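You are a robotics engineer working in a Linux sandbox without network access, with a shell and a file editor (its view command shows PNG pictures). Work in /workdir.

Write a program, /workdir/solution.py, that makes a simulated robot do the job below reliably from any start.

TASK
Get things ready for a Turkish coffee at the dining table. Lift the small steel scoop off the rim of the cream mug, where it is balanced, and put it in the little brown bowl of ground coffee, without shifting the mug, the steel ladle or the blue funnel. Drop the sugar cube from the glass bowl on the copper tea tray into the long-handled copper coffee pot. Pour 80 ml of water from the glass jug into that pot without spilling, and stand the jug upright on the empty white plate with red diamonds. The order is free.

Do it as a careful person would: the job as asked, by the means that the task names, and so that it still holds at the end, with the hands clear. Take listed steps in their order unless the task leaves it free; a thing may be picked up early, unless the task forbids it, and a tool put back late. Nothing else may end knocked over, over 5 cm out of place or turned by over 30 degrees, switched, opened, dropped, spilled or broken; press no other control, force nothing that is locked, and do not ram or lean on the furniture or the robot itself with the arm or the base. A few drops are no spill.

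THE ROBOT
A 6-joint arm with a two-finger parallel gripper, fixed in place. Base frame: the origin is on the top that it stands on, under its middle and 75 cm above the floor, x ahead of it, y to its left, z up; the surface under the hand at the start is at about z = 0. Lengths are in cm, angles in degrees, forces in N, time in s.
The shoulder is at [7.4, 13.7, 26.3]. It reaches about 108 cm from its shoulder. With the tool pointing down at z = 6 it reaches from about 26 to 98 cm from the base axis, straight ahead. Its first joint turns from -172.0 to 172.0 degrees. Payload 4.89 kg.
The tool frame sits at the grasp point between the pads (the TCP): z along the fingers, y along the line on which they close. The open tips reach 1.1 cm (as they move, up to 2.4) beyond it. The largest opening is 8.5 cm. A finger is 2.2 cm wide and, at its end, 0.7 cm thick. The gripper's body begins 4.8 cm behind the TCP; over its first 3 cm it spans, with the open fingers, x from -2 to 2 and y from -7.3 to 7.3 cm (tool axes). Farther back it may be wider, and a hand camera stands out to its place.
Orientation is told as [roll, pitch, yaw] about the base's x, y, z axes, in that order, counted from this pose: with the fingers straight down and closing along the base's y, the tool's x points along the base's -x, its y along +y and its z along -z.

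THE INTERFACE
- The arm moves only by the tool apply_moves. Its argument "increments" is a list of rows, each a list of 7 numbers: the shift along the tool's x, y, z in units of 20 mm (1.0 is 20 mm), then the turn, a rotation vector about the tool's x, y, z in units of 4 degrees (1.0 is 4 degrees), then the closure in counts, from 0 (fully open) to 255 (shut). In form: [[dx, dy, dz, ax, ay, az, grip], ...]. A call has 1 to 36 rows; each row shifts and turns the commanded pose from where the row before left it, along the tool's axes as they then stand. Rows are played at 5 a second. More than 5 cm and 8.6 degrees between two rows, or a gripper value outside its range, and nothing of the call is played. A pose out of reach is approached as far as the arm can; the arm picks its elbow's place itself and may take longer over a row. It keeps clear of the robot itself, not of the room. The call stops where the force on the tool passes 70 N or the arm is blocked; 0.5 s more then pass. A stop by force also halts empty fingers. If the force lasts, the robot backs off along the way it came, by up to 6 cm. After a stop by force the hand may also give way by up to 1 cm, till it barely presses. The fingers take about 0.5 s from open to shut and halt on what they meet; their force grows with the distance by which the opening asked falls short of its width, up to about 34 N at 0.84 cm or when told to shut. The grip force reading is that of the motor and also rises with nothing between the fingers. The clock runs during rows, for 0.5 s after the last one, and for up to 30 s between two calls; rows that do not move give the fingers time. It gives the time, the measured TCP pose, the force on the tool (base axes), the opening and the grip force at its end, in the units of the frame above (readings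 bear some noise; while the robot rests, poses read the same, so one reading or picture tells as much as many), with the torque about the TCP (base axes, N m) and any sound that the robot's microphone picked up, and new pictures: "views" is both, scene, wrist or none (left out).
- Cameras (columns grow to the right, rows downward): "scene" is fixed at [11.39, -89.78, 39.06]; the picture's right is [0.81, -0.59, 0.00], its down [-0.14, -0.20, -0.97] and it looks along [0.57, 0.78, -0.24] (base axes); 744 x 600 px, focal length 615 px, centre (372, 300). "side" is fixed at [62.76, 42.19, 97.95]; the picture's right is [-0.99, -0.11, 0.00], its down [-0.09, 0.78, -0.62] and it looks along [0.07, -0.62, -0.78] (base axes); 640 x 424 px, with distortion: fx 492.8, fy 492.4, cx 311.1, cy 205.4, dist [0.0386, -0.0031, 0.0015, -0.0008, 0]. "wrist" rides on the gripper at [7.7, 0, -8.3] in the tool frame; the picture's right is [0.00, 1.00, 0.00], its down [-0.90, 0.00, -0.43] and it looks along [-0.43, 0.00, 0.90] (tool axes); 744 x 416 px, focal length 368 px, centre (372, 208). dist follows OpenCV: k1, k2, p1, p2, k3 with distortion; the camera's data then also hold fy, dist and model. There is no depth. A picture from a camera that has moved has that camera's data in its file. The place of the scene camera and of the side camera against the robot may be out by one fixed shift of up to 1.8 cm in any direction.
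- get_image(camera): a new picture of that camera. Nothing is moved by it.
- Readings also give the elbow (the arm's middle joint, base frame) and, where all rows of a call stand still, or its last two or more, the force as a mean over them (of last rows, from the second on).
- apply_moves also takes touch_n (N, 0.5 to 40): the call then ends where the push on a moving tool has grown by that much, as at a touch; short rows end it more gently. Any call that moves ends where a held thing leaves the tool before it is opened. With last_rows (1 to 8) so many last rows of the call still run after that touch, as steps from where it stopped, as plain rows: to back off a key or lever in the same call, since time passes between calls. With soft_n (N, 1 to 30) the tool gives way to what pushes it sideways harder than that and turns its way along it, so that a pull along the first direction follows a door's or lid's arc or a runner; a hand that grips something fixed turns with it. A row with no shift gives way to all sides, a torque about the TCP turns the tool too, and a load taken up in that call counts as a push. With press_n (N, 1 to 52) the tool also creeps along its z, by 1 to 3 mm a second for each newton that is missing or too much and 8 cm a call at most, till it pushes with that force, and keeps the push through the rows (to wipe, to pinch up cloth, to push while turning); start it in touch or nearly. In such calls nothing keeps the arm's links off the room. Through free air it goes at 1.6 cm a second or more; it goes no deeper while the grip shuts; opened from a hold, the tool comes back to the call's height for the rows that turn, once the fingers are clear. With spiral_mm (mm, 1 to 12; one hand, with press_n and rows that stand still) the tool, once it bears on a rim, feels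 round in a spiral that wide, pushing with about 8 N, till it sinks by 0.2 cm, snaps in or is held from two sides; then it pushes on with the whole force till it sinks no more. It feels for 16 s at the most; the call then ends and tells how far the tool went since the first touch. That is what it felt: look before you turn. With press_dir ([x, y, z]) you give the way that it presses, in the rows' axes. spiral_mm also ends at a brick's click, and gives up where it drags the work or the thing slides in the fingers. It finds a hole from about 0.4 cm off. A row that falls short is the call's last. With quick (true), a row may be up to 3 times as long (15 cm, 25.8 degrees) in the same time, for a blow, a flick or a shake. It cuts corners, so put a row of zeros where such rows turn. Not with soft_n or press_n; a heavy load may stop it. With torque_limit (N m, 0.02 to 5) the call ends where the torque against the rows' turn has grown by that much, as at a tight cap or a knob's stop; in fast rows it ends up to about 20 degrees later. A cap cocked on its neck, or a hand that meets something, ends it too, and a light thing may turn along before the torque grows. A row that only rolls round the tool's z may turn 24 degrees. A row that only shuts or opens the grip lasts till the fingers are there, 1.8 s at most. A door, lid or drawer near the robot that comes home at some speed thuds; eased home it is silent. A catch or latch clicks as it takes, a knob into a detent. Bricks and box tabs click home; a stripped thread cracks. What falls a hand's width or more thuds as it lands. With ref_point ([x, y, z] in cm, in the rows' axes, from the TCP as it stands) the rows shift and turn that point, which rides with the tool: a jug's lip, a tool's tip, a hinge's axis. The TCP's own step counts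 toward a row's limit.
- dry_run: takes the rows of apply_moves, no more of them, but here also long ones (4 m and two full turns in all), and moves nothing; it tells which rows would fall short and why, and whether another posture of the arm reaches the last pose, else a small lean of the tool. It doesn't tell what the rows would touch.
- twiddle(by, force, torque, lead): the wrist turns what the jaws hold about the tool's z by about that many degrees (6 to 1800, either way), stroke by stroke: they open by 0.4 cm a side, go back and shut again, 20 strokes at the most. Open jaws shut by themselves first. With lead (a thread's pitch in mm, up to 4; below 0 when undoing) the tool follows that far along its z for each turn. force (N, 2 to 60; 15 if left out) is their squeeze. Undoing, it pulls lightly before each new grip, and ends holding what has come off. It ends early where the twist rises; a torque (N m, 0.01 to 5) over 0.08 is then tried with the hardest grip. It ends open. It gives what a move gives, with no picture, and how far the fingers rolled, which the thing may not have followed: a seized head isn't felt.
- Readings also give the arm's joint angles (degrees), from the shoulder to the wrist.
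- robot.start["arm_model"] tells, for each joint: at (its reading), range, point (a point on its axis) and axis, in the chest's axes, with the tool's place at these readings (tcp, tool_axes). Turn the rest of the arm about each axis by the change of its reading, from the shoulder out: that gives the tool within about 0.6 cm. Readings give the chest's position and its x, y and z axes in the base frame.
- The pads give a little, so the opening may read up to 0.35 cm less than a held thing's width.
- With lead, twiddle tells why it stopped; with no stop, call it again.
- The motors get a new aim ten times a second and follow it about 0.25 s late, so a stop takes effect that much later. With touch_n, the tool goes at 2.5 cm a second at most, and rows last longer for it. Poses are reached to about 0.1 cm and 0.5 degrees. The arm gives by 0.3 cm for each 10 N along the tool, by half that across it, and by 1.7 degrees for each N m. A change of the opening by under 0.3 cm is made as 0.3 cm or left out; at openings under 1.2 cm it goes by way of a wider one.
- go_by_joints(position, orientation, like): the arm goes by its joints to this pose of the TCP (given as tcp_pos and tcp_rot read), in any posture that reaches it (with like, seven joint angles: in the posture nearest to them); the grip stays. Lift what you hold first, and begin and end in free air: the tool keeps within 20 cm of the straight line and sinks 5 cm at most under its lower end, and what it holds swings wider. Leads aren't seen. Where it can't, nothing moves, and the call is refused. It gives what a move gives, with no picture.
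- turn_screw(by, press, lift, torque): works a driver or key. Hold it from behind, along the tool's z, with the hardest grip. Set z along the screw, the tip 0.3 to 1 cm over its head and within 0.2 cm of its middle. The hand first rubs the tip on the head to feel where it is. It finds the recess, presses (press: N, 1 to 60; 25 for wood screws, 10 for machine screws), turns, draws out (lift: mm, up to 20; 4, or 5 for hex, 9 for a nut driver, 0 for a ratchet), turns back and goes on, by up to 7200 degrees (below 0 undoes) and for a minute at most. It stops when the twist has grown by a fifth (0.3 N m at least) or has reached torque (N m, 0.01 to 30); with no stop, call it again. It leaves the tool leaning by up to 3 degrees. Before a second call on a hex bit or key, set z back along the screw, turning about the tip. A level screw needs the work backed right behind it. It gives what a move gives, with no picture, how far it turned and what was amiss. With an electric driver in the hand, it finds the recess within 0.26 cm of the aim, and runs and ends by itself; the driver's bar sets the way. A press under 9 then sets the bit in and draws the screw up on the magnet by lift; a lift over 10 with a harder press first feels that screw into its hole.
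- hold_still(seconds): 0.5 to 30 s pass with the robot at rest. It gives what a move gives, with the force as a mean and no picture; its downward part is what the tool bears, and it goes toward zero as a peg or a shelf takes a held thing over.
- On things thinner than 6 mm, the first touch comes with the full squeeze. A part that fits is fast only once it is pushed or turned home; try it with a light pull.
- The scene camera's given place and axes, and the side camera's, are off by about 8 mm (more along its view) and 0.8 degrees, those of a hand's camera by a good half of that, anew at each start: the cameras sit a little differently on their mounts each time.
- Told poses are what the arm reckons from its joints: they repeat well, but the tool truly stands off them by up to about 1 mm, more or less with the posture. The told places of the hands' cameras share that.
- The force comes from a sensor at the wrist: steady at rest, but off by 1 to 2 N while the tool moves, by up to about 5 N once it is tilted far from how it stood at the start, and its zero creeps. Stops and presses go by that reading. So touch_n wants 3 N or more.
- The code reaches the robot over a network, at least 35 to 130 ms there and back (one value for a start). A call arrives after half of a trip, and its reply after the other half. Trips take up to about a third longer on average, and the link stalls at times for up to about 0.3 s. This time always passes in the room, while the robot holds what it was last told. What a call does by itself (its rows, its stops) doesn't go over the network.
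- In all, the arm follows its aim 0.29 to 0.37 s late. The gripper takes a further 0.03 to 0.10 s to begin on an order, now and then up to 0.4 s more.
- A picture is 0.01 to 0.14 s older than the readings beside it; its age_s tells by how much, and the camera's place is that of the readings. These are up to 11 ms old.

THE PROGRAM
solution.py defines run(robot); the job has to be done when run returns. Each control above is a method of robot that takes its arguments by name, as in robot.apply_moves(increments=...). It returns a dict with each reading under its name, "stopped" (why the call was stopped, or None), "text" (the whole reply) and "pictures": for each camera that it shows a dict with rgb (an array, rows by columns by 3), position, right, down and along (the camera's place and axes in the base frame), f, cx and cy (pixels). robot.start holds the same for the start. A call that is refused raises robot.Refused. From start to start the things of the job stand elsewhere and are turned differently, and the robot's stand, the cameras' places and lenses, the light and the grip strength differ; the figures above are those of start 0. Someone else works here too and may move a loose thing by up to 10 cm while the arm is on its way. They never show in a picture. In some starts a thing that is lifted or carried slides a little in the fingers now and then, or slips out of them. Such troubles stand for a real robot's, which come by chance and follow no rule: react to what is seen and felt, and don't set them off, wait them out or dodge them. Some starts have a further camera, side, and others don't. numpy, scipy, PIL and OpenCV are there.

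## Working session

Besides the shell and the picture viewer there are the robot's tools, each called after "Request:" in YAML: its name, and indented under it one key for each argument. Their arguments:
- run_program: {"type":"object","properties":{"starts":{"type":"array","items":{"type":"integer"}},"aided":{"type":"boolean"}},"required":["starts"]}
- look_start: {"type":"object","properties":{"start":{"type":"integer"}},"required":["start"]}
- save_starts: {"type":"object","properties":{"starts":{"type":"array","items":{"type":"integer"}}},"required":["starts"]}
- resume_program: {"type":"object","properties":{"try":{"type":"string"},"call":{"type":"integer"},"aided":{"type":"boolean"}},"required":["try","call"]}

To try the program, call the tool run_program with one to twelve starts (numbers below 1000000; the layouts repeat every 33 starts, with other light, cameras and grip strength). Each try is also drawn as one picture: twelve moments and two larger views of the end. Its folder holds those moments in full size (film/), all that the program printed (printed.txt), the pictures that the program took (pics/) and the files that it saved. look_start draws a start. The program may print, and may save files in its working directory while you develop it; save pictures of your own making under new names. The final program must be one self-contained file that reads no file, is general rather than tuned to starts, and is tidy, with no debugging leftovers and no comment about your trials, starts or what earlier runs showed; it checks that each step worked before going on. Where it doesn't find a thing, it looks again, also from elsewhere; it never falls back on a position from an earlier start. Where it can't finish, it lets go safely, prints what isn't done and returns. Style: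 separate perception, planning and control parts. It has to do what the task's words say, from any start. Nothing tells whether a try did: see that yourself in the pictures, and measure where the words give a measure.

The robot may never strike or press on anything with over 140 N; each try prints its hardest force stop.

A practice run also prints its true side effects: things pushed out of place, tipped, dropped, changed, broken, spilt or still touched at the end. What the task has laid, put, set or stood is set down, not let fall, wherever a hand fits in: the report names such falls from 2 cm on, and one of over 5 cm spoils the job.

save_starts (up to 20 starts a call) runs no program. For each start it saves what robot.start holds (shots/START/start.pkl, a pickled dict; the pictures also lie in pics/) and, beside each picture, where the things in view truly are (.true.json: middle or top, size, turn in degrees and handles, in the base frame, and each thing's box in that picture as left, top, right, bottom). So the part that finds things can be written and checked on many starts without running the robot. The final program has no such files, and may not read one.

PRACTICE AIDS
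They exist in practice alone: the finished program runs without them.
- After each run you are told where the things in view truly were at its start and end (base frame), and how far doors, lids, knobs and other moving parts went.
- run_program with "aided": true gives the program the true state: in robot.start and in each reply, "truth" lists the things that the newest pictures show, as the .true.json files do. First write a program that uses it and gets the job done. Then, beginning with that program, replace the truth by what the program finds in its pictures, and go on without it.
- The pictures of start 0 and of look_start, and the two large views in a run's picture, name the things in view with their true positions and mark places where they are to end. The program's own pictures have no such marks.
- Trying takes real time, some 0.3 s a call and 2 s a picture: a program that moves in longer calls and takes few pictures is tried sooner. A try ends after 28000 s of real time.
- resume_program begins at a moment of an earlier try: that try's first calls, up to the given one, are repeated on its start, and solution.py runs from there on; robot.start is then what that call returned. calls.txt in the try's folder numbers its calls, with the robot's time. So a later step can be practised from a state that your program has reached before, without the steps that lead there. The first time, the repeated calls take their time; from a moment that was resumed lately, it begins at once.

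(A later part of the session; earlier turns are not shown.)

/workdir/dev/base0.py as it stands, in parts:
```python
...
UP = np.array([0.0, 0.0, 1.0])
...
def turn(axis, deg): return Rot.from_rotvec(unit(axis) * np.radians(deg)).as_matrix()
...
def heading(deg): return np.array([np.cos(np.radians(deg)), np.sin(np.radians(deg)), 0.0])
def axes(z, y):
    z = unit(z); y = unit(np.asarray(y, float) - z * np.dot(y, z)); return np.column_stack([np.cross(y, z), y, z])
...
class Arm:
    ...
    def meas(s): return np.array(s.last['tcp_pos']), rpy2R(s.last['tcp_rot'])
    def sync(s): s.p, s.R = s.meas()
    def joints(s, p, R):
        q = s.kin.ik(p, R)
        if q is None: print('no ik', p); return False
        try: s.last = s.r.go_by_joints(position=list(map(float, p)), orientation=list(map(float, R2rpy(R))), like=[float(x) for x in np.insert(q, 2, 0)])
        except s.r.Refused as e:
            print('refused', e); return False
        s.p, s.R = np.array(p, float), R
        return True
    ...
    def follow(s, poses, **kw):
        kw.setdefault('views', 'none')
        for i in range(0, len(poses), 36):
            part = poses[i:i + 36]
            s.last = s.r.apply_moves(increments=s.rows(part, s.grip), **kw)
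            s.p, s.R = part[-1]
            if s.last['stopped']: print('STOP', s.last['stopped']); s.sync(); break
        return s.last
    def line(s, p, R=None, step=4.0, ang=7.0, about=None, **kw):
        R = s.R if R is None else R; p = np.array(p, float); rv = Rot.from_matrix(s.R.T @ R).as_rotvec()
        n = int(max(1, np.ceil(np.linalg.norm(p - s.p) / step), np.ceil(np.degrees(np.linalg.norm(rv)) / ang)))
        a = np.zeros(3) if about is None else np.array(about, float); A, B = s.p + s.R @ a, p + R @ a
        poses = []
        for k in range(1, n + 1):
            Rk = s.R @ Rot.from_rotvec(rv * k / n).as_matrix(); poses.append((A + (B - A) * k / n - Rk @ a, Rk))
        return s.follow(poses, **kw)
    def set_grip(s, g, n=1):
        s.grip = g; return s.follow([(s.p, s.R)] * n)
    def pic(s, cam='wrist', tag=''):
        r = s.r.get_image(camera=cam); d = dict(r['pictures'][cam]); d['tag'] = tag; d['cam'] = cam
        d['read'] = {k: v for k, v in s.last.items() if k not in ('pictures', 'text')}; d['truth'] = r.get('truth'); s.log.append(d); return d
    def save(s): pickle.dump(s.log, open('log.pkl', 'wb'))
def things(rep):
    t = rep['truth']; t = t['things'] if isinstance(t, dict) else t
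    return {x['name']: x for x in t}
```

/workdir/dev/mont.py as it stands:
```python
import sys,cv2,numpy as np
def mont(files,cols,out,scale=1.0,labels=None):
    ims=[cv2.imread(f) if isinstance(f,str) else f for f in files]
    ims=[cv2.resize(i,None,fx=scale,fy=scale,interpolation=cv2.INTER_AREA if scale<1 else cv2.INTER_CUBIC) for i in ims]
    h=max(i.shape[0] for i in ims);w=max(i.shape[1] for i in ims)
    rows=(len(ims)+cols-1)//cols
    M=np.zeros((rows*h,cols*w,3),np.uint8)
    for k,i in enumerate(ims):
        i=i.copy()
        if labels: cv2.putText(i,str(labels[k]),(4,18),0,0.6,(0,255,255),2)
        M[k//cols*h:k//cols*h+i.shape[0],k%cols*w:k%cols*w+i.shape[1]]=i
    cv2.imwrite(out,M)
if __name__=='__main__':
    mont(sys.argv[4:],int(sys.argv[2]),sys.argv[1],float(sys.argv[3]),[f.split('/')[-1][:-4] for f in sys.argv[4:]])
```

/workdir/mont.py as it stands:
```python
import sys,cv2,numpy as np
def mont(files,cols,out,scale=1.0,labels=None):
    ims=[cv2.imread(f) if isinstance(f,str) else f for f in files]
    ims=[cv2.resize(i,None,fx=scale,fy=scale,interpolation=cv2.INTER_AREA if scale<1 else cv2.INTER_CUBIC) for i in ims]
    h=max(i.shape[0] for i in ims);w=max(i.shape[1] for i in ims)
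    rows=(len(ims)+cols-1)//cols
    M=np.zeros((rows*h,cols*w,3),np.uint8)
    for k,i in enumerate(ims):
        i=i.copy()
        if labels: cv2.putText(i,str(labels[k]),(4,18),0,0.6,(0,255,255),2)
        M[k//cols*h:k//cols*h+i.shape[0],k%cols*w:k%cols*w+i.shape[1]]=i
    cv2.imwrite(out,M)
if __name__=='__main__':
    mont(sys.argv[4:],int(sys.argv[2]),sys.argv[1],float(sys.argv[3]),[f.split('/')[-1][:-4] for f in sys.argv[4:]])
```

View /workdir/v/a.png

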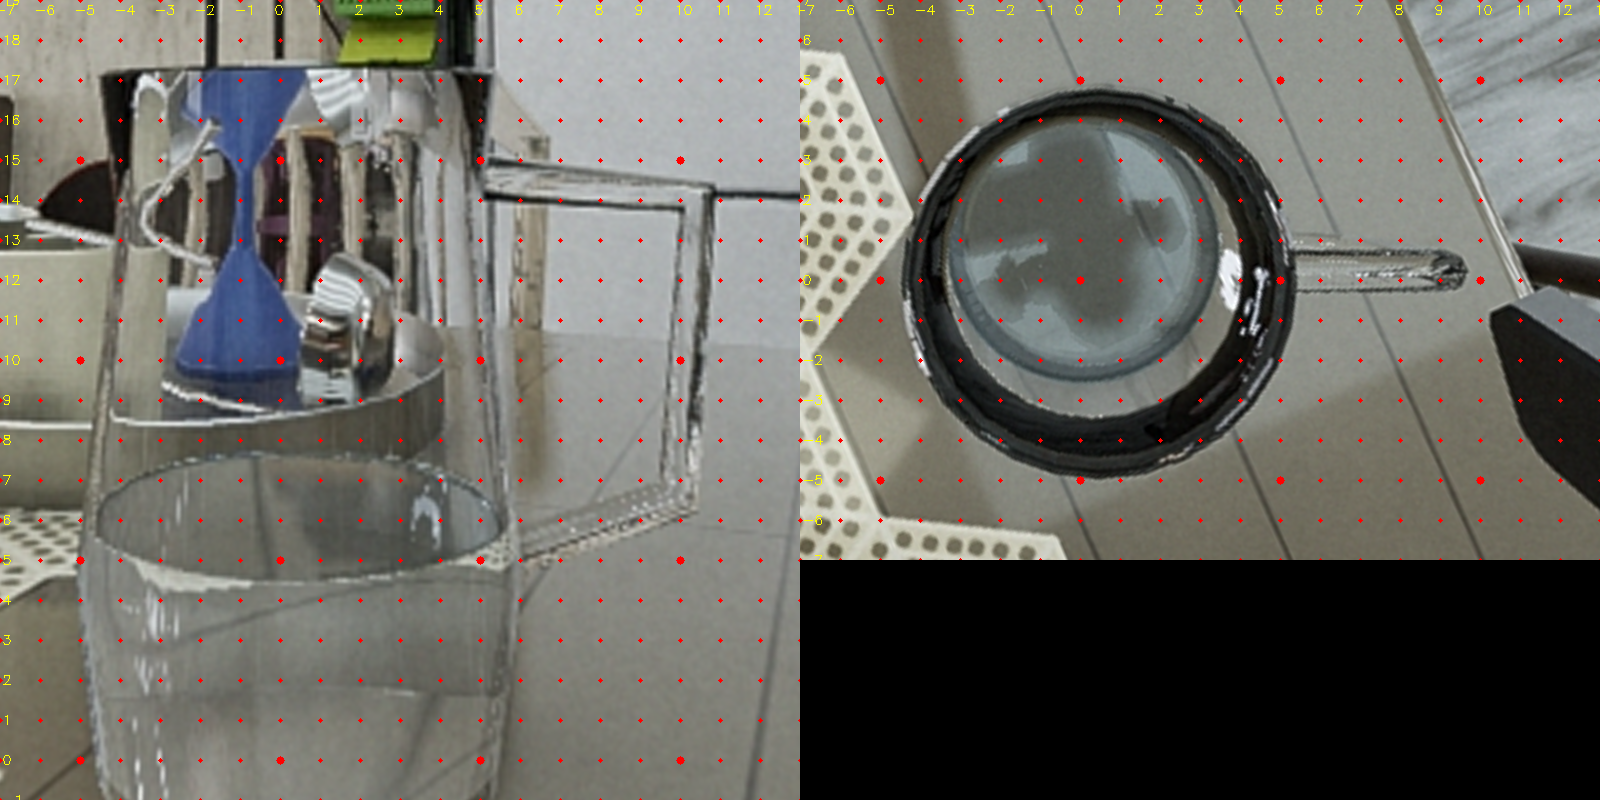

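View /workdir/v/b.png

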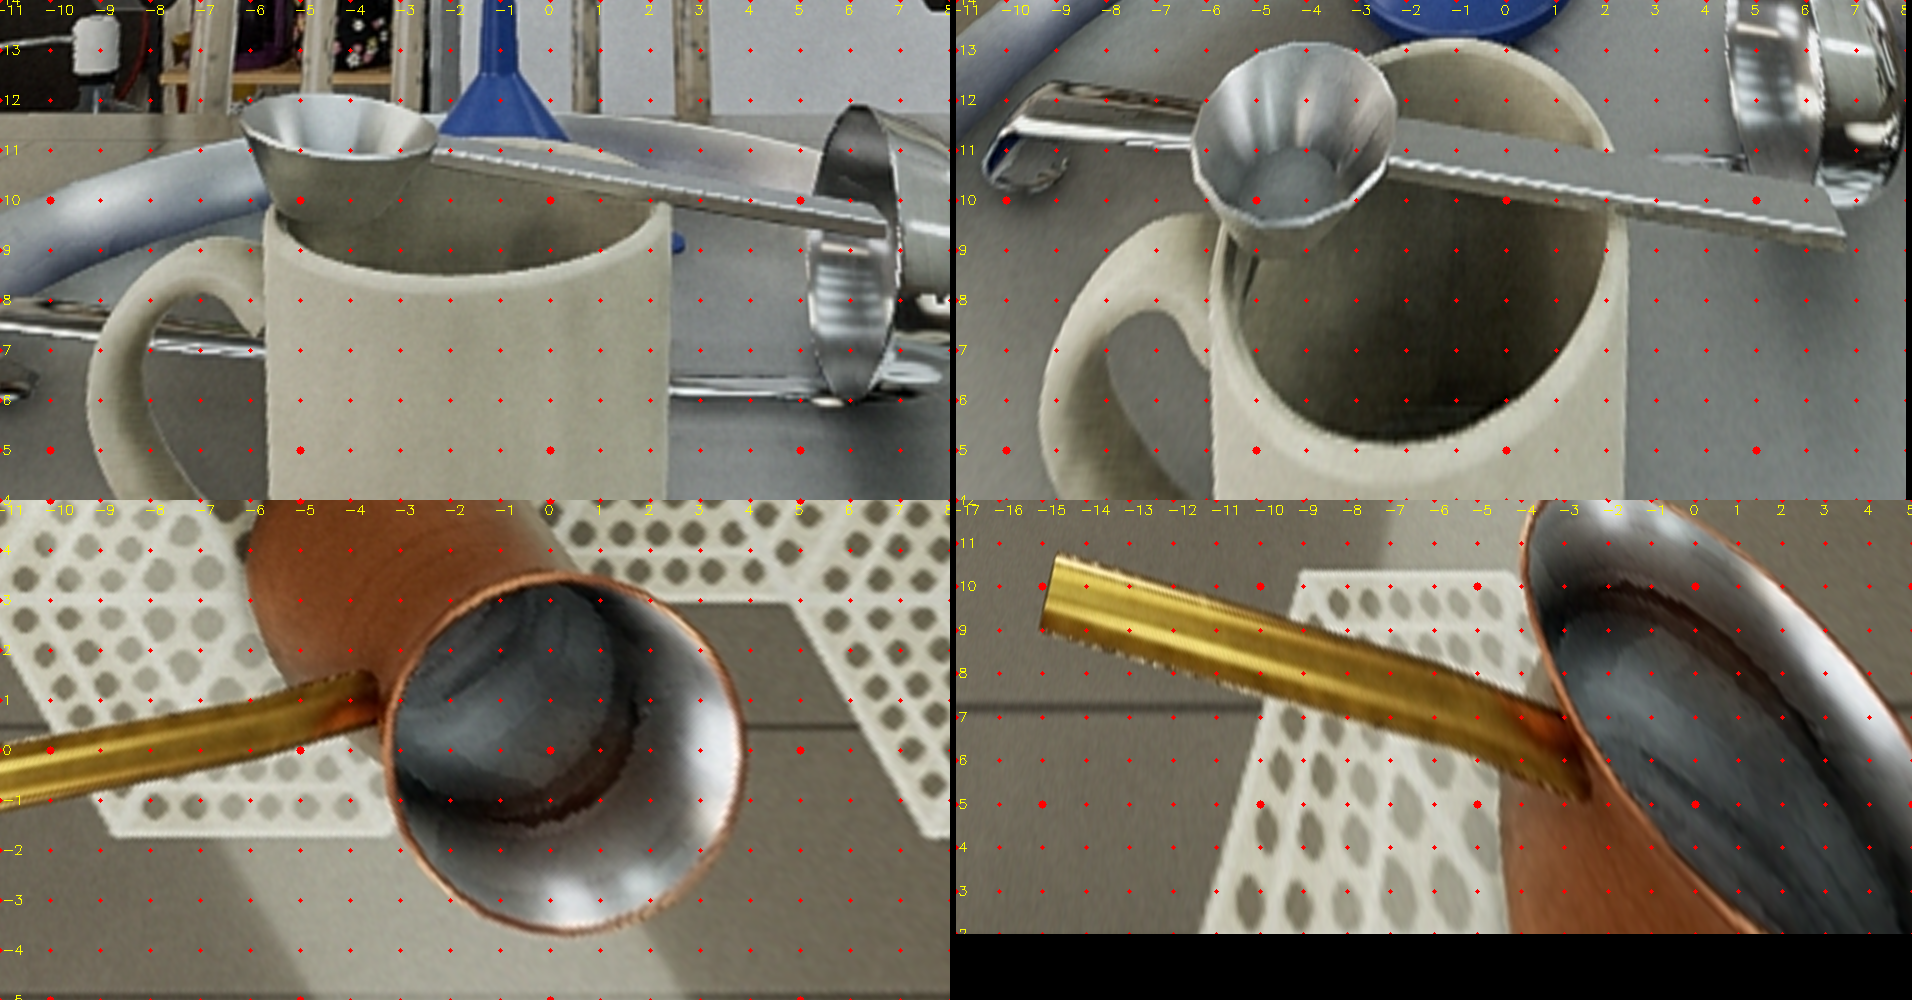

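```bash
cd /workdir; cat > dev/e2.py <<'E'
def run(robot):
    a = Arm(robot); T = things(robot.start)
    j = T['glass jug']; h = heading(j['yaw']); J = np.array(j['centre']) - 2.5 * h; J[2] = 0
    def st(tag, sec=1):
        r = a.last = robot.hold_still(seconds=sec); t = things(robot.get_image(camera='side')).get('glass jug')
        print(tag, r['t'], r['tcp_pos'], r['tcp_rot'], r['mean force'], r['moment'], r['gripper_width'], r['grasp_force'], {k: v for k, v in t.items() if k not in ('name', 'size', 'box')})
    R = axes(-UP, np.cross(-UP, -h)); print(R[:, 0], h)
    G = J + 9.4 * h + [0, 0, 12.6]
    a.joints(G + [0, 0, 14], R); a.set_grip(130); st('above'); a.pic()
    a.line(G, step=2); st('down'); a.pic()
    a.set_grip(255, 3); st('shut'); a.pic()
    a.line(G + [0, 0, 2], step=0.3); st('up2'); a.pic()
    a.line(G + [0, 0, 15], step=1); st('up15'); a.pic(); a.pic('scene')
    for k in range(25):
        r = robot.hold_still(seconds=2); print(r['t'], r['mean force'], r['moment'])
    st('end'); a.pic()
    a.line(G, step=1, touch_n=4); print(a.last['text']); st('set'); a.set_grip(100, 3); a.line(G + [0, 0, 14])
    a.save()
E
cat dev/base0.py dev/e2.py > solution.py
```

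```text
(no output)
```

Request:
run_program:
  starts: [0]
  aided: true

```text
start 0: the program ran to its end; ended at 95 s after 55 calls; force stops 0; side effects: water jug tipped; spilled 416 ml or g; something was spilt; picture: runs/004_start0/film.png
truly, at the start (base frame, cm): ladle middle [111.0, -27.0, 4.8], turned 90.0 degrees; funnel middle [122.0, -26.0, 6.7], turned 90.0 degrees; mug middle [101.0, -27.8, 5.2], turned -90.0 degrees; coffee scoop middle [101.0, -24.3, 9.9], turned 90.0 degrees; ground coffee bowl middle [81.3, -27.4, 1.5], turned 71.0 degrees; sugar cube middle [46.1, -39.4, 1.5], turned 4.0 degrees; copper coffee pot middle [71.5, -43.0, 5.3], turned 180.0 degrees; glass jug middle [81.9, -1.9, 8.5], turned 66.0 degrees; meze plate middle [51.9, -2.2, 1.3], turned -111.0 degrees
truly, at the end (base frame, cm): ladle middle [111.0, -27.0, 4.8], turned 90.0 degrees; funnel middle [122.0, -26.0, 6.7], turned 90.0 degrees; mug middle [101.0, -27.8, 5.2], turned -90.0 degrees; coffee scoop middle [101.0, -24.3, 9.9], turned 90.0 degrees; ground coffee bowl middle [81.3, -27.4, 1.5], turned 71.0 degrees; sugar cube middle [46.1, -39.4, 1.5], turned 4.0 degrees; copper coffee pot middle [71.5, -43.0, 5.3], turned 180.0 degrees; glass jug middle [85.6, 1.3, 7.5], turned -33.0 degrees; meze plate middle [51.9, -2.2, 1.3], turned -111.0 degrees
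6.0] [-0.26, 0.0, -7.08] [-0.08, 0.0, -0.01] 1.2 33.6 {'centre': [84.6, 4.4, 17.9], 'yaw': 66.0, 'tilt': 73, 'foot_top_z': [7.6, 28.1], 'handles': [[84.8, 4.9, 25.3]]}
23.6 [-0.31, 0.02, -6.98] [-0.08, -0.02, -0.01]
26.1 [-0.31, 0.02, -6.93] [-0.1, -0.01, 0.0]
28.7 [-0.29, -0.01, -6.9] [-0.05, 0.0, -0.01]
31.2 [-0.28, -0.02, -6.85] [-0.07, -0.02, -0.01]
33.8 [-0.29, -0.03, -6.77] [-0.06, -0.01, -0.01]
36.3 [-0.3, -0.06, -6.78] [-0.06, -0.01, -0.01]
38.9 [-0.3, -0.07, -6.75] [-0.06, -0.02, -0.01]
41.4 [-0.33, -0.06, -6.78] [-0.05, -0.02, -0.01]
44.0 [-0.31, -0.05, -6.77] [-0.06, -0.02, -0.02]
46.5 [-0.3, -0.05, -6.75] [-0.07, -0.01, -0.01]
49.0 [-0.29, -0.05, -6.72] [-0.08, 0.0, 0.0]
51.6 [-0.28, -0.04, -6.71] [-0.06, 0.0, 0.0]
54.1 [-0.28, -0.03, -6.71] [-0.06, 0.0, -0.01]
56.7 [-0.31, -0.04, -6.69] [-0.07, -0.04, 0.01]
59.2 [-0.28, -0.02, -6.68] [-0.05, -0.03, -0.01]
61.8 [-0.3, 0.0, -6.65] [-0.08, -0.01, -0.01]
64.3 [-0.31, 0.02, -6.66] [-0.07, -0.01, -0.01]
66.8 [-0.32, 0.01, -6.68] [-0.07, 0.0, 0.0]
69.4 [-0.31, 0.01, -6.69] [-0.05, -0.02, -0.01]
71.9 [-0.28, 0.06, -6.67] [-0.07, -0.04, -0.01]
74.5 [-0.28, 0.07, -6.68] [-0.05, -0.03, -0.01]
77.0 [-0.28, 0.06, -6.66] [-0.07, 0.0, 0.0]
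79.6 [-0.29, 0.06, -6.67] [-0.07, -0.03, -0.01]
82.1 [-0.32, 0.03, -6.66] [-0.06, -0.04, 0.0]
84.7 [-0.36, 0.02, -6.68] [-0.07, -0.03, -0.01]
end 86.2 [84.64, 4.37, 27.64] [0.0, -0.1, 66.0] [-0.37, 0.02, -6.67] [-0.06, -0.05, -0.01] 1.2 33.5 {'centre': [84.6, 4.3, 17.9], 'yaw': 66.0, 'tilt': 72, 'foot_top_z': [7.6, 28.1], 'handles': [[84.8, 4.9, 25.3]]}
STOP stopped in row 10: the force on the tool changed by as much as was asked; the commanded pose now lies on the row's line, as far along as the tool got
t: 90.7
tcp_pos: [84.74, 4.34, 19.49]
tcp_rot: [-0.2, -0.1, 66.0]
contact_force: [-0.8, -1.4, -5.0]
moment: [0.06, -0.17, -0.02]
gripper_width: 1.2
grasp_force: 33.7
joint angles: [-6.6, 45.7, 0.0, 62.7, 108.5, 89.9, -72.6]
elbow: [36.29, -2.8, 55.99]
joints allow a turn about the tool's z of: [240.0, -100.0]
chest position: [-0.01, -0.0, 26.29]
chest axes: [[1.0, 0.0, -0.0002], [0.0, 1.0, 0.0], [0.0002, 0.0, 1.0]]
stopped in row 10: the force on the tool changed by as much as was asked; the commanded pose now lies on the row's line, as far along as the tool got
set 92.2 [84.75, 4.33, 19.49] [-0.1, -0.1, 66.0] [-0.56, -1.16, -5.96] [0.05, -0.17, 0.0] 1.2 34.1 {'centre': [84.6, 4.3, 9.7], 'yaw': 65.0, 'tilt': 73, 'foot_top_z': [-0.5, 20.0], 'handles': [[84.9, 4.8, 17.1]]}
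```

```bash
cd /workdir; head -8 runs/004_start0/printed.txt | cut -c1-300; python3 mont.py v/a.png 3 0.8 $(ls runs/004_start0/pics/*wrist.png | tail -6 | head -5) $(ls runs/004_start0/pics/*scene.png | tail -1)
```

```text
[-0.40673664 -0.91354546  0.        ] [0.40673664 0.91354546 0.        ]
above 4.9 [84.72, 4.37, 26.59] [-0.1, 0.1, 66.0] [0.42, -0.18, 0.19] [0.0, 0.08, 0.02] 4.16 0.2 {'centre': [81.9, -1.9, 8.5], 'yaw': 66.0, 'tilt': 0, 'foot_top_z': [0.0, 17.0], 'handles': [[84.8, 4.7, 10.2]]}
down 8.8 [84.71, 4.38, 12.61] [-0.1, 0.1, 66.0] [0.13, 0.1, -0.01] [-0.03, 0.01, 0.01] 4.16 0.2 {'centre': [81.9, -1.9, 8.5], 'yaw': 66.0, 'tilt': 0, 'foot_top_z': [0.0, 17.0], 'handles': [[84.8, 4.7, 10.2]]}
shut 12.0 [84.71, 4.4, 12.62] [-0.1, 0.1, 66.0] [0.52, 0.51, 0.21] [0.09, 0.01, 0.0] 1.2 33.9 {'centre': [81.9, -1.8, 8.5], 'yaw': 66.0, 'tilt': 0, 'foot_top_z': [0.0, 17.0], 'handles': [[84.8, 4.8, 10.2]]}
up2 15.8 [84.67, 4.38, 14.44] [0.0, 0.1, 66.0] [-0.8, -1.37, -5.08] [0.06, -0.06, -0.02] 1.2 33.7 {'centre': [82.0, -1.6, 9.4], 'yaw': 66.0, 'tilt': 7, 'foot_top_z': [-0.1, 18.9], 'handles': [[84.8, 4.8, 12.0]]}
up15 20.9 [84.64, 4.37, 27.63] [0.0, -0.1, 66.0] [-0.26, 0.0, -7.08] [-0.08, 0.0, -0.01] 1.2 33.6 {'centre': [84.6, 4.4, 17.9], 'yaw': 66.0, 'tilt': 73, 'foot_top_z': [7.6, 28.1], 'handles': [[84.8, 4.9, 25.3]]}
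23.6 [-0.31, 0.02, -6.98] [-0.08, -0.02, -0.01]
26.1 [-0.31, 0.02, -6.93] [-0.1, -0.01, 0.0]
```

View /workdir/v/a.png

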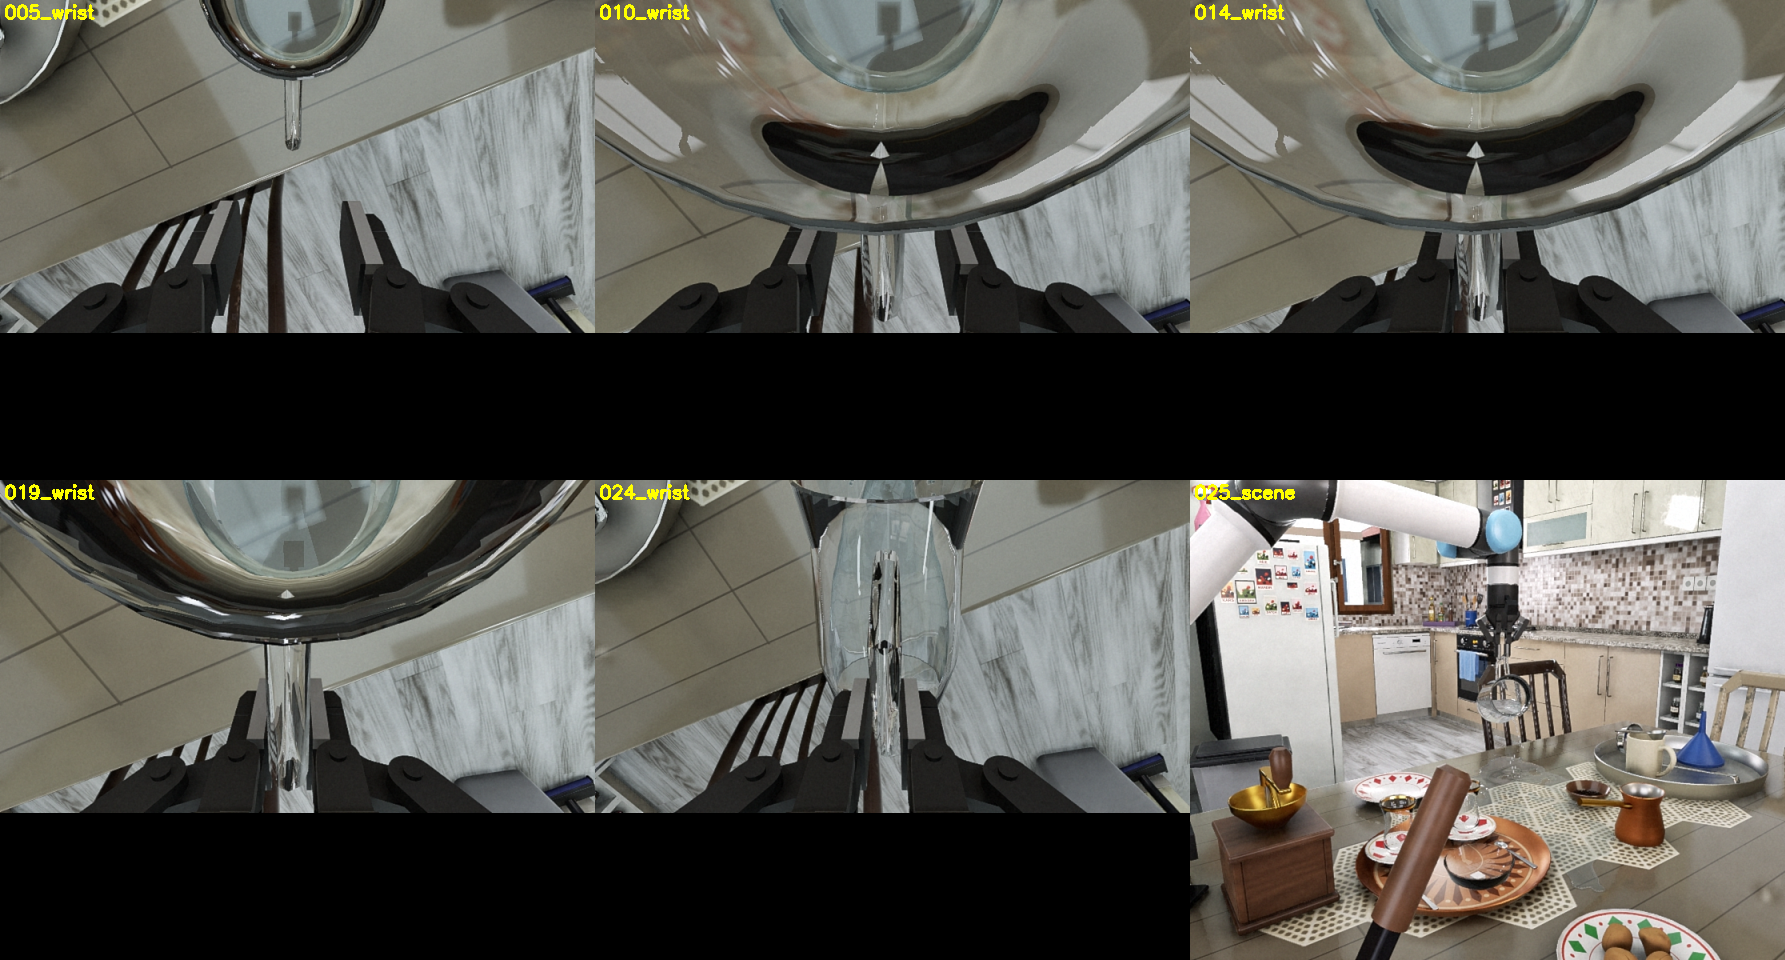

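```bash
cd /workdir; cat > dev/e3.py <<'E'
def run(robot):
    a = Arm(robot)
    def jug():
        j = things(robot.get_image(camera='side'))['glass jug']; h = heading(j['yaw']); J = np.array(j['centre']) - 2.58 * h; J[2] = 0
        return J, h, j['yaw']
    def st(tag, sec=1):
        r = a.last = robot.hold_still(seconds=sec); t = things(robot.get_image(camera='side')).get('glass jug')
        print(tag, r['t'], r['tcp_pos'], r['tcp_rot'], r['mean force'], r['moment'], round(np.hypot(*r['moment'][:2]), 2), r['gripper_width'], r['grasp_force'], [v for k, v in t.items() if k not in ('name', 'size', 'box', 'handles')])
    def trial(tag, G, R, op=130, pic=False):
        a.joints(G - 10 * R[:, 2] + [0, 0, 3], R); a.set_grip(op); a.line(G - 10 * R[:, 2]); a.line(G, step=2)
        a.set_grip(255, 3); st(tag + ' shut')
        a.line(G + [0, 0, 1.5], step=0.3); st(tag + ' up')
        if pic: a.pic()
        a.line(G, step=0.3); a.set_grip(op, 3); a.line(G - 10 * R[:, 2]); a.line(a.p + [0, 0, 3])
    for r, z in ((6.8, 15), (9.7, 11), (9.0, 14.6)):
        J, h, y = jug(); trial(f'handle{r},{z}', J + r * h + [0, 0, z], axes(-UP, np.cross(-UP, -h)))
    for da, lean, z, r in ((90, 10, 17, 4.6), (90, 0, 15.0, 4.4), (90, 0, 17.0, 4.4), (72, 10, 17, 4.7), (90, -4, 13.5, 4.35)):
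        J, h, y = jug(); d = heading(y + da); zz = -UP * np.cos(np.radians(lean)) - d * np.sin(np.radians(lean))
        R = axes(zz, d if d[1] > 0 else -d)
        trial(f'rim{da},{lean},{z}', J + r * d + [0, 0, z], R, 150, True)
    a.save()
E
cat dev/base0.py dev/e3.py > solution.py
```

```text
(no output)
```

Request:
run_program:
  starts: [0]
  aided: true

```text
start 0: the program ran to its end; ended at 141 s after 125 calls; force stops 0; side effects: none; picture: runs/005_start0/film.png
truly, at the start (base frame, cm): ladle middle [111.0, -27.0, 4.8], turned 90.0 degrees; funnel middle [122.0, -26.0, 6.7], turned 90.0 degrees; mug middle [101.0, -27.8, 5.2], turned -90.0 degrees; coffee scoop middle [101.0, -24.3, 9.9], turned 90.0 degrees; ground coffee bowl middle [81.3, -27.4, 1.5], turned 71.0 degrees; sugar cube middle [46.1, -39.4, 1.5], turned 4.0 degrees; copper coffee pot middle [71.5, -43.0, 5.3], turned 180.0 degrees; glass jug middle [81.9, -1.9, 8.5], turned 66.0 degrees; meze plate middle [51.9, -2.2, 1.3], turned -111.0 degrees
truly, at the end (base frame, cm): ladle middle [111.0, -27.0, 4.8], turned 90.0 degrees; funnel middle [122.0, -26.0, 6.7], turned 90.0 degrees; mug middle [101.0, -27.8, 5.2], turned -90.0 degrees; coffee scoop middle [101.0, -24.3, 9.9], turned 90.0 degrees; ground coffee bowl middle [81.3, -27.4, 1.5], turned 71.0 degrees; sugar cube middle [46.1, -39.4, 1.5], turned 4.0 degrees; copper coffee pot middle [71.5, -43.0, 5.3], turned 180.0 degrees; glass jug middle [80.3, -0.1, 8.5], turned 66.0 degrees; meze plate middle [51.9, -2.2, 1.3], turned -111.0 degrees; tea glass middle [53.0, -26.0, 5.6], turned 0.0 degrees; tea saucer middle [53.0, -26.0, 1.5], turned 0.0 degrees
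4.98] [-0.1, 0.1, 66.0] [1.47, 0.45, 1.18] [-0.02, 0.02, -0.03] 0.03 1.15 33.6 [[81.9, -1.8, 8.5], 66.0, 0, [0.0, 17.0]]
handle6.8,15 up 13.3 [83.66, 2.03, 16.76] [-0.1, 0.3, 66.1] [0.94, 1.83, 0.52] [-0.04, -0.09, 0.02] 0.1 1.2 34.3 [[82.4, -0.8, 8.7], 66.0, 1, [0.0, 17.4]]
handle9.7,11 shut 27.7 [85.32, 5.5, 11.03] [0.0, -0.1, 65.9] [-0.06, 0.01, 0.7] [0.17, -0.04, -0.01] 0.17 1.2 33.5 [[82.4, -1.0, 8.5], 66.0, 0, [0.0, 17.0]]
handle9.7,11 up 31.0 [85.28, 5.5, 12.3] [0.0, -0.1, 65.8] [-0.44, -1.79, -4.51] [0.13, 0.01, -0.01] 0.13 1.2 33.6 [[82.3, -1.0, 9.2], 66.0, 5, [0.0, 18.4]]
handle9.0,14.6 shut 44.4 [85.0, 4.99, 14.6] [0.0, -0.1, 65.9] [0.6, 0.76, 0.72] [0.01, -0.11, 0.02] 0.11 1.2 33.6 [[82.3, -0.9, 8.5], 66.0, 0, [0.0, 17.0]]
handle9.0,14.6 up 47.9 [84.98, 4.97, 15.9] [0.1, -0.2, 65.8] [-0.85, -0.75, -5.51] [0.11, -0.1, -0.02] 0.15 1.2 33.9 [[82.4, -0.6, 9.2], 66.0, 5, [-0.1, 18.4]]
rim90,10,17 shut 62.2 [76.98, -1.28, 16.99] [-8.8, -0.2, 65.9] [-0.8, 0.71, 0.97] [0.33, 0.56, 0.0] 0.65 0.28 29.9 [[82.3, -0.8, 8.6], 66.0, 1, [0.0, 17.1]]
rim90,10,17 up 65.5 [77.02, -1.27, 18.46] [-9.8, 0.1, 65.9] [-0.61, -0.48, -8.45] [0.22, 0.27, 0.0] 0.35 0.28 29.4 [[82.4, -0.9, 10.1], 66.0, 2, [1.4, 18.8]]
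rim90,0,15.0 shut 78.9 [77.47, -1.54, 15.07] [-1.1, 0.1, 65.9] [1.22, -0.41, 1.59] [-0.23, -0.45, -0.01] 0.51 0.53 31.9 [[82.4, -0.9, 8.6], 66.0, 0, [0.0, 17.1]]
rim90,0,15.0 up 82.5 [77.39, -1.57, 16.49] [0.0, -0.1, 65.9] [-0.61, -0.33, -8.35] [0.13, 0.22, -0.02] 0.26 0.39 31.5 [[82.0, -0.7, 9.7], 66.0, 4, [0.9, 18.6]]
rim90,0,17.0 shut 96.5 [76.77, -1.29, 17.09] [-1.1, 0.0, 66.0] [0.78, -0.29, 1.46] [-0.27, -0.62, 0.0] 0.68 0.48 31.7 [[81.8, -0.7, 8.5], 66.0, 0, [0.0, 17.1]]
rim90,0,17.0 up 99.8 [76.7, -1.25, 18.22] [0.4, 0.0, 66.0] [0.06, -0.24, -7.43] [0.09, 0.17, -0.01] 0.19 0.28 29.3 [[80.8, -0.3, 9.1], 66.0, 8, [-0.1, 18.3]]
rim72,10,17 shut 114.0 [76.25, 0.61, 17.0] [-8.9, 0.1, 47.9] [-1.55, 0.33, 0.47] [0.54, 0.32, 0.01] 0.63 0.69 33.7 [[80.7, -0.2, 8.5], 66.0, 0, [0.0, 17.1]]
rim72,10,17 up 117.4 [76.23, 0.62, 18.45] [-9.8, 0.2, 47.9] [-0.11, -0.75, -8.44] [0.37, 0.31, -0.01] 0.48 0.64 33.9 [[80.8, -0.3, 10.1], 66.0, 1, [1.4, 18.8]]
rim90,-4,13.5 shut 131.1 [75.95, -0.89, 13.53] [2.6, 0.1, 65.9] [1.39, -1.9, -0.03] [-0.11, -0.65, -0.01] 0.66 0.55 32.8 [[80.8, -0.3, 8.5], 66.0, 0, [0.0, 17.1]]
rim90,-4,13.5 up 134.4 [75.81, -0.89, 14.96] [3.8, -0.1, 65.9] [-0.1, -0.73, -8.2] [0.17, 0.22, -0.01] 0.28 0.48 31.4 [[80.5, -0.2, 9.8], 66.0, 3, [1.0, 18.6]]
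```

```bash
cd /workdir; cat > dev/e4.py <<'E'
def run(robot):
    a = Arm(robot); T = things(robot.start)
    j = T['glass jug']; h = heading(j['yaw']); J = np.array(j['centre']) - 2.58 * h; J[2] = 0
    def st(tag, sec=1):
        r = a.last = robot.hold_still(seconds=sec); t = things(robot.get_image(camera='side')).get('glass jug')
        print(tag, r['t'], r['tcp_pos'], r['tcp_rot'], r['mean force'], r['moment'], r['gripper_width'], r['grasp_force'], [v for k, v in t.items() if k not in ('name', 'size', 'box', 'handles')])
    lean = 9; da = j['yaw'] + 90; d = heading(da); zz = -UP * np.cos(np.radians(lean)) - d * np.sin(np.radians(lean))
    R = axes(zz, d); G = J + 4.6 * d + [0, 0, 17]
    a.joints(G - 10 * R[:, 2], R); a.set_grip(150); a.line(G, step=2); st('open'); a.pic()
    a.set_grip(255, 3); st('shut')
    a.line(G + [0, 0, 2], step=0.4); a.line(G + [0, 0, 14], step=1); st('up'); a.pic()
    lip = R.T @ (J - 4.75 * d + [0, 0, 17.1] - G)
    pot = np.array([77.05, -43, 8.3]); back = -45
    def pose(th, az=back, L=None):
        Rk = turn(np.cross(heading(az), UP), th) @ turn(UP, az - da) @ R
        if L is None: L = pot + heading(back) * 1.0 + UP * max(2, 17 * np.cos(np.radians(th)) + 2.5 - 8.3, 2 + (60 - th) * 0.3)
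        return L - Rk @ lip, Rk
    L0 = a.p + a.R @ lip; L1 = pot + heading(back) * 1.0 + UP * 22
    u = [(1 - np.cos(np.pi * k / 60)) / 2 for k in range(1, 61)]
    C0 = L0 + 4.75 * d; C1 = L1 + 4.75 * heading(back)
    a.follow([pose(0, da + (back - da) * k, C0 + (C1 - C0) * k - 4.75 * heading(da + (back - da) * k)) for k in u]); st('over'); print(a.last['joint angles'])
    a.line(*pose(0), step=1)
    for t0 in (0, 25):
        a.follow([pose(t) for t in np.arange(t0 + 2.5, t0 + 26, 2.5)]); st(f'tilt{t0 + 25}')
    a.pic(); f0 = None
    for t in np.arange(52, 85, 1.0):
        a.follow([pose(t)]); st(f'tilt{t}', 1)
        f = a.last['mean force'][2]; f0 = f if f0 is None else f0
        if t > 60 and t % 3 == 0: a.pic(); a.pic('scene')
        if f - f0 > 1.3: break
    print(a.last['text']); a.pic('scene')
    for k in range(4): st('wait')
    a.follow([pose(t) for t in np.linspace(t, 52, 8)[1:]]); st('back52'); st('back52')
    a.follow([pose(t) for t in np.linspace(52, 0, 20)[1:]]); st('back0'); a.pic()
    a.save()
E
cat dev/base0.py dev/e4.py > solution.py
```

```text
(no output)
```

Request:
run_program:
  starts: [0]
  aided: true

```text
start 0: the program ran to its end; ended at 144 s after 159 calls; force stops 0; side effects: water jug is still touched; picture: runs/006_start0/film.png
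truly, at the start (base frame, cm): ladle middle [111.0, -27.0, 4.8], turned 90.0 degrees; funnel middle [122.0, -26.0, 6.7], turned 90.0 degrees; mug middle [101.0, -27.8, 5.2], turned -90.0 degrees; coffee scoop middle [101.0, -24.3, 9.9], turned 90.0 degrees; ground coffee bowl middle [81.3, -27.4, 1.5], turned 71.0 degrees; sugar cube middle [46.1, -39.4, 1.5], turned 4.0 degrees; copper coffee pot middle [71.5, -43.0, 5.3], turned 180.0 degrees; glass jug middle [81.9, -1.9, 8.5], turned 66.0 degrees; meze plate middle [51.9, -2.2, 1.3], turned -111.0 degrees
truly, at the end (base frame, cm): ladle middle [111.0, -27.0, 4.8], turned 90.0 degrees; funnel middle [122.0, -26.0, 6.7], turned 90.0 degrees; mug middle [101.0, -27.8, 5.2], turned -90.0 degrees; coffee scoop middle [101.0, -24.3, 9.9], turned 90.0 degrees; ground coffee bowl middle [80.9, -27.4, 1.5], turned 72.0 degrees; sugar cube middle [46.1, -39.4, 1.5], turned 4.0 degrees; copper coffee pot middle [71.5, -43.0, 5.3], turned 180.0 degrees; glass jug middle [81.9, -34.7, 19.1], turned -66.0 degrees; meze plate middle [51.9, -2.2, 1.3], turned -111.0 degrees; round baking tray middle [112.0, -27.0, 1.8], turned 0.0 degrees; tea glass middle [53.0, -26.0, 5.6], turned 0.0 degrees; tea spoon middle [55.5, -36.1, 0.6], turned 90.0 degrees; tea saucer middle [53.0, -26.0, 1.5], turned 0.0 degrees
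0.2, -65.7] [-0.77, -1.68, -6.78] [-0.31, 0.72, 0.24] 0.6 33.5 [[85.3, -33.1, 11.4], -65.0, 63, [2.9, 20.0]]
tilt79.0 110.9 [78.41, -33.5, 19.55] [69.9, 0.0, -65.7] [0.01, -1.09, -7.19] [-0.33, 0.74, 0.2] 0.6 33.5 [[85.3, -33.2, 11.6], -65.0, 64, [3.1, 20.1]]
tilt80.0 114.3 [78.22, -33.57, 19.58] [71.2, -0.3, -65.7] [-0.26, -1.72, -6.93] [-0.33, 0.77, 0.29] 0.64 34.1 [[85.2, -33.2, 11.7], -65.0, 64, [3.3, 20.1]]
tilt81.0 116.8 [78.06, -33.61, 19.65] [72.2, -0.1, -65.7] [-0.01, -1.89, -7.26] [-0.31, 0.73, 0.31] 0.64 33.8 [[85.1, -33.2, 11.8], -65.0, 65, [3.4, 20.2]]
tilt82.0 119.4 [77.88, -33.69, 19.66] [73.2, -0.2, -65.7] [-0.63, -1.8, -7.06] [-0.33, 0.75, 0.29] 0.64 33.2 [[85.0, -33.3, 11.9], -65.0, 65, [3.5, 20.2]]
tilt83.0 121.9 [77.71, -33.7, 19.71] [74.2, 0.0, -65.7] [-0.84, -2.01, -6.9] [-0.34, 0.77, 0.31] 0.69 33.2 [[84.8, -33.3, 12.0], -65.0, 65, [3.6, 20.3]]
tilt84.0 124.6 [77.59, -33.82, 19.69] [75.1, 0.0, -65.7] [-0.73, -1.89, -7.19] [-0.35, 0.76, 0.29] 0.69 33.7 [[84.7, -33.4, 12.0], -65.0, 65, [3.6, 20.3]]
t: 124.6
tcp_pos: [77.59, -33.82, 19.69]
tcp_rot: [75.1, 0.0, -65.7]
contact_force: [-0.6, -1.9, -7.0]
mean force: [-0.73, -1.89, -7.19]
moment: [-0.35, 0.76, 0.29]
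gripper_width: 0.69
grasp_force: 33.7
joint angles: [-52.5, 54.3, 0.0, 89.8, 184.9, 19.8, 42.5]
elbow: [27.6, -26.9, 51.1]
chest position: [-0.01, -0.0, 26.29]
chest axes: [[1.0, 0.0, -0.0002], [0.0, 1.0, 0.0001], [0.0002, -0.0001, 1.0]]
wait 126.4 [77.59, -33.82, 19.69] [75.1, 0.0, -65.7] [-0.77, -1.9, -7.17] [-0.34, 0.74, 0.29] 0.69 34.0 [[84.7, -33.4, 12.0], -65.0, 65, [3.6, 20.4]]
wait 128.0 [77.59, -33.82, 19.69] [75.1, 0.0, -65.7] [-0.81, -1.91, -7.19] [-0.34, 0.73, 0.28] 0.69 33.7 [[84.7, -33.4, 12.0], -65.0, 65, [3.6, 20.3]]
wait 129.6 [77.59, -33.82, 19.69] [75.1, 0.0, -65.7] [-0.8, -1.92, -7.15] [-0.34, 0.72, 0.29] 0.69 33.9 [[84.7, -33.4, 12.0], -65.0, 65, [3.6, 20.3]]
wait 131.2 [77.59, -33.82, 19.69] [75.1, 0.0, -65.7] [-0.83, -1.91, -7.12] [-0.36, 0.76, 0.25] 0.69 33.6 [[84.7, -33.4, 12.0], -65.0, 65, [3.6, 20.3]]
back52 134.9 [81.89, -31.86, 20.44] [43.3, -0.1, -65.5] [-0.91, -0.96, -7.61] [-0.15, 0.37, 0.07] 0.37 30.3 [[86.3, -32.6, 10.7], -65.0, 47, [1.0, 20.4]]
back52 136.5 [81.89, -31.86, 20.44] [43.3, -0.1, -65.5] [-0.89, -0.95, -7.62] [-0.13, 0.39, 0.09] 0.37 30.3 [[86.4, -32.6, 10.7], -65.0, 47, [1.0, 20.4]]
back0 143.6 [85.26, -30.4, 28.48] [-9.0, -0.2, -65.4] [0.22, -1.04, -8.32] [0.34, -0.33, -0.04] 0.32 30.0 [[81.9, -34.7, 19.1], -66.0, 1, [10.5, 27.8]]
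```

```bash
cd /workdir; head -14 $(ls -d runs/* | tail -1)/printed.txt | cut -c1-200
```

```text
open 6.9 [76.61, -2.4, 17.03] [-9.2, -0.1, 66.1] [-0.54, -0.32, 0.53] [0.04, -0.06, 0.01] 3.47 0.1 [[81.9, -1.9, 8.5], 66.0, 0, [0.0, 17.0]]
shut 10.3 [76.59, -2.38, 17.02] [-8.4, -0.1, 66.1] [0.08, -0.01, -0.03] [0.21, 0.25, 0.0] 0.28 29.1 [[81.9, -1.8, 8.6], 66.0, 0, [0.0, 17.1]]
up 16.9 [76.63, -2.36, 31.04] [-8.9, 0.2, 66.1] [-0.18, -0.77, -8.28] [0.25, 0.34, 0.0] 0.28 29.6 [[82.0, -1.9, 21.9], 66.0, 1, [13.2, 30.5]]
over 27.7 [85.34, -30.41, 30.5] [-8.5, -0.5, -65.6] [-0.43, -0.14, -8.44] [0.25, -0.41, -0.01] 0.28 29.2 [[82.1, -34.7, 21.3], -66.0, 0, [12.7, 29.9]]
[-28.0, 68.6, 0.0, 1.2, 65.0, 97.0, 37.9]
tilt25 34.1 [84.22, -30.63, 24.85] [16.2, -0.2, -65.5] [-0.23, -0.8, -8.02] [0.09, -0.01, 0.03] 0.28 29.6 [[84.7, -33.2, 14.5], -65.0, 24, [4.5, 24.5]]
tilt50 39.7 [82.23, -31.75, 20.74] [41.2, -0.3, -65.5] [-0.14, -1.02, -7.65] [-0.1, 0.48, 0.13] 0.28 29.7 [[86.5, -32.6, 11.0], -65.0, 47, [1.3, 20.7]]
tilt52.0 42.3 [81.98, -31.82, 20.5] [43.0, 0.2, -65.5] [-0.28, -1.05, -7.56] [-0.12, 0.47, 0.13] 0.28 29.4 [[86.5, -32.5, 10.9], -65.0, 49, [1.2, 20.6]]
tilt53.0 44.8 [81.86, -31.86, 20.35] [43.9, 0.1, -65.5] [-0.01, -1.26, -7.36] [-0.12, 0.53, 0.17] 0.28 29.7 [[86.6, -32.5, 10.8], -65.0, 50, [1.2, 20.4]]
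tilt54.0 47.3 [81.76, -32.01, 20.2] [44.9, 0.0, -65.5] [-0.22, -1.66, -7.49] [-0.09, 0.5, 0.19] 0.28 29.7 [[86.6, -32.6, 10.7], -65.0, 50, [1.2, 20.3]]
tilt55.0 49.8 [81.62, -31.99, 20.05] [45.9, -0.1, -65.5] [-0.69, -1.74, -7.56] [-0.06, 0.45, 0.2] 0.32 29.7 [[86.6, -32.5, 10.7], -65.0, 51, [1.2, 20.2]]
tilt56.0 52.3 [81.51, -32.04, 19.89] [47.0, -0.1, -65.5] [-0.6, -1.17, -7.26] [-0.17, 0.5, 0.13] 0.32 29.6 [[86.7, -32.5, 10.6], -65.0, 52, [1.2, 20.0]]
tilt57.0 54.8 [81.38, -32.08, 19.7] [48.0, 0.0, -65.5] [0.0, -1.59, -7.26] [-0.13, 0.59, 0.23] 0.32 30.2 [[86.7, -32.5, 10.5], -65.0, 53, [1.1, 19.8]]
tilt58.0 57.3 [81.26, -32.21, 19.57] [48.8, -0.1, -65.5] [-0.12, -1.1, -7.14] [-0.18, 0.63, 0.18] 0.32 30.0 [[86.7, -32.6, 10.4], -65.0, 54, [1.1, 19.7]]
```

```bash
cd /workdir; python3 - <<'E'
s=open('dev/base0.py').read()
s=s.replace("""s.sync(); break
""","""s.sync(); break
            if np.linalg.norm(s.meas()[0] - s.p) > 1: print('SHORT', s.p, s.last['text']); s.sync(); raise SystemExit
""")
open('dev/base0.py','w').write(s)
E
cat > dev/e5.py <<'E'
def run(robot):
    a = Arm(robot)
    def jug():
        j = things(robot.get_image(camera='side'))['glass jug']; h = heading(j['yaw']); J = np.array(j['centre']) - 2.58 * h; J[2] = 0
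        return J, h, j['yaw']
    def st(tag, sec=1, tr=True):
        r = a.last = robot.hold_still(seconds=sec); t = things(robot.get_image(camera='side')).get('glass jug') if tr else {}
        print(tag, r['t'], r['tcp_pos'], r['tcp_rot'], r['mean force'], round(np.hypot(*r['moment'][:2]), 2), r['gripper_width'], r['grasp_force'], [v for k, v in t.items() if k not in ('name', 'size', 'box', 'handles')])
    def trial(tag, da, r, z, lean, op):
        J, h, y = jug(); d = heading(y + da); zz = -UP * np.cos(np.radians(lean)) - d * np.sin(np.radians(lean))
        R = axes(zz, d); G = J + r * d + [0, 0, z]; print('=====', tag)
        a.joints(G - 14 * R[:, 2], R); a.set_grip(op); a.line(G, step=1.5, touch_n=5); st('open'); a.pic()
        a.set_grip(255, 3); st('shut')
        a.line(G + [0, 0, 1.5], step=0.3); st('up')
        C = J + [-15, -5, 22]; off = R.T @ (J + [0, 0, 10] - G)
        a.line(G + [0, 0, 12], step=1.5); a.pic()
        def pose(th, k=1):
            Rk = turn(np.cross(heading(20), UP), th) @ turn(UP, k * (20 - y - da)) @ R
            return C * k + (1 - k) * (J + [0, 0, 22]) - Rk @ off, Rk
        u = [(1 - np.cos(np.pi * k / 36)) / 2 for k in range(1, 37)]
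        a.follow([pose(0, k) for k in u]); st('turned'); t0 = 0
        for t in (20, 40, 55, 62, 66):
            a.follow([pose(x) for x in np.linspace(t0, t, 8)[1:]]); st(f'tilt{t}'); t0 = t
        a.pic(); a.pic('scene')
        for t in (65, 64, 63, 64, 65, 64, 63):
            a.follow([pose(t)]); st(f'   t{t}', 1, False); st(f'   t{t}', 1, False)
        a.follow([pose(x) for x in np.linspace(63, 0, 20)[1:]]); st('back'); a.follow([pose(0, 1 - k) for k in u])
        a.line(G + [0, 0, 2], step=1.5); a.line(G, step=0.3); st('down'); a.set_grip(op, 3); a.line(G - 14 * R[:, 2]); st('left')
    trial('K', 0, 7.35, 12.8, 0, 0)
    trial('E', 54, 4.35, 12.8, -4, 150)
    a.save()
E
cat dev/base0.py dev/e5.py > solution.py
```

```text
(no output)
```

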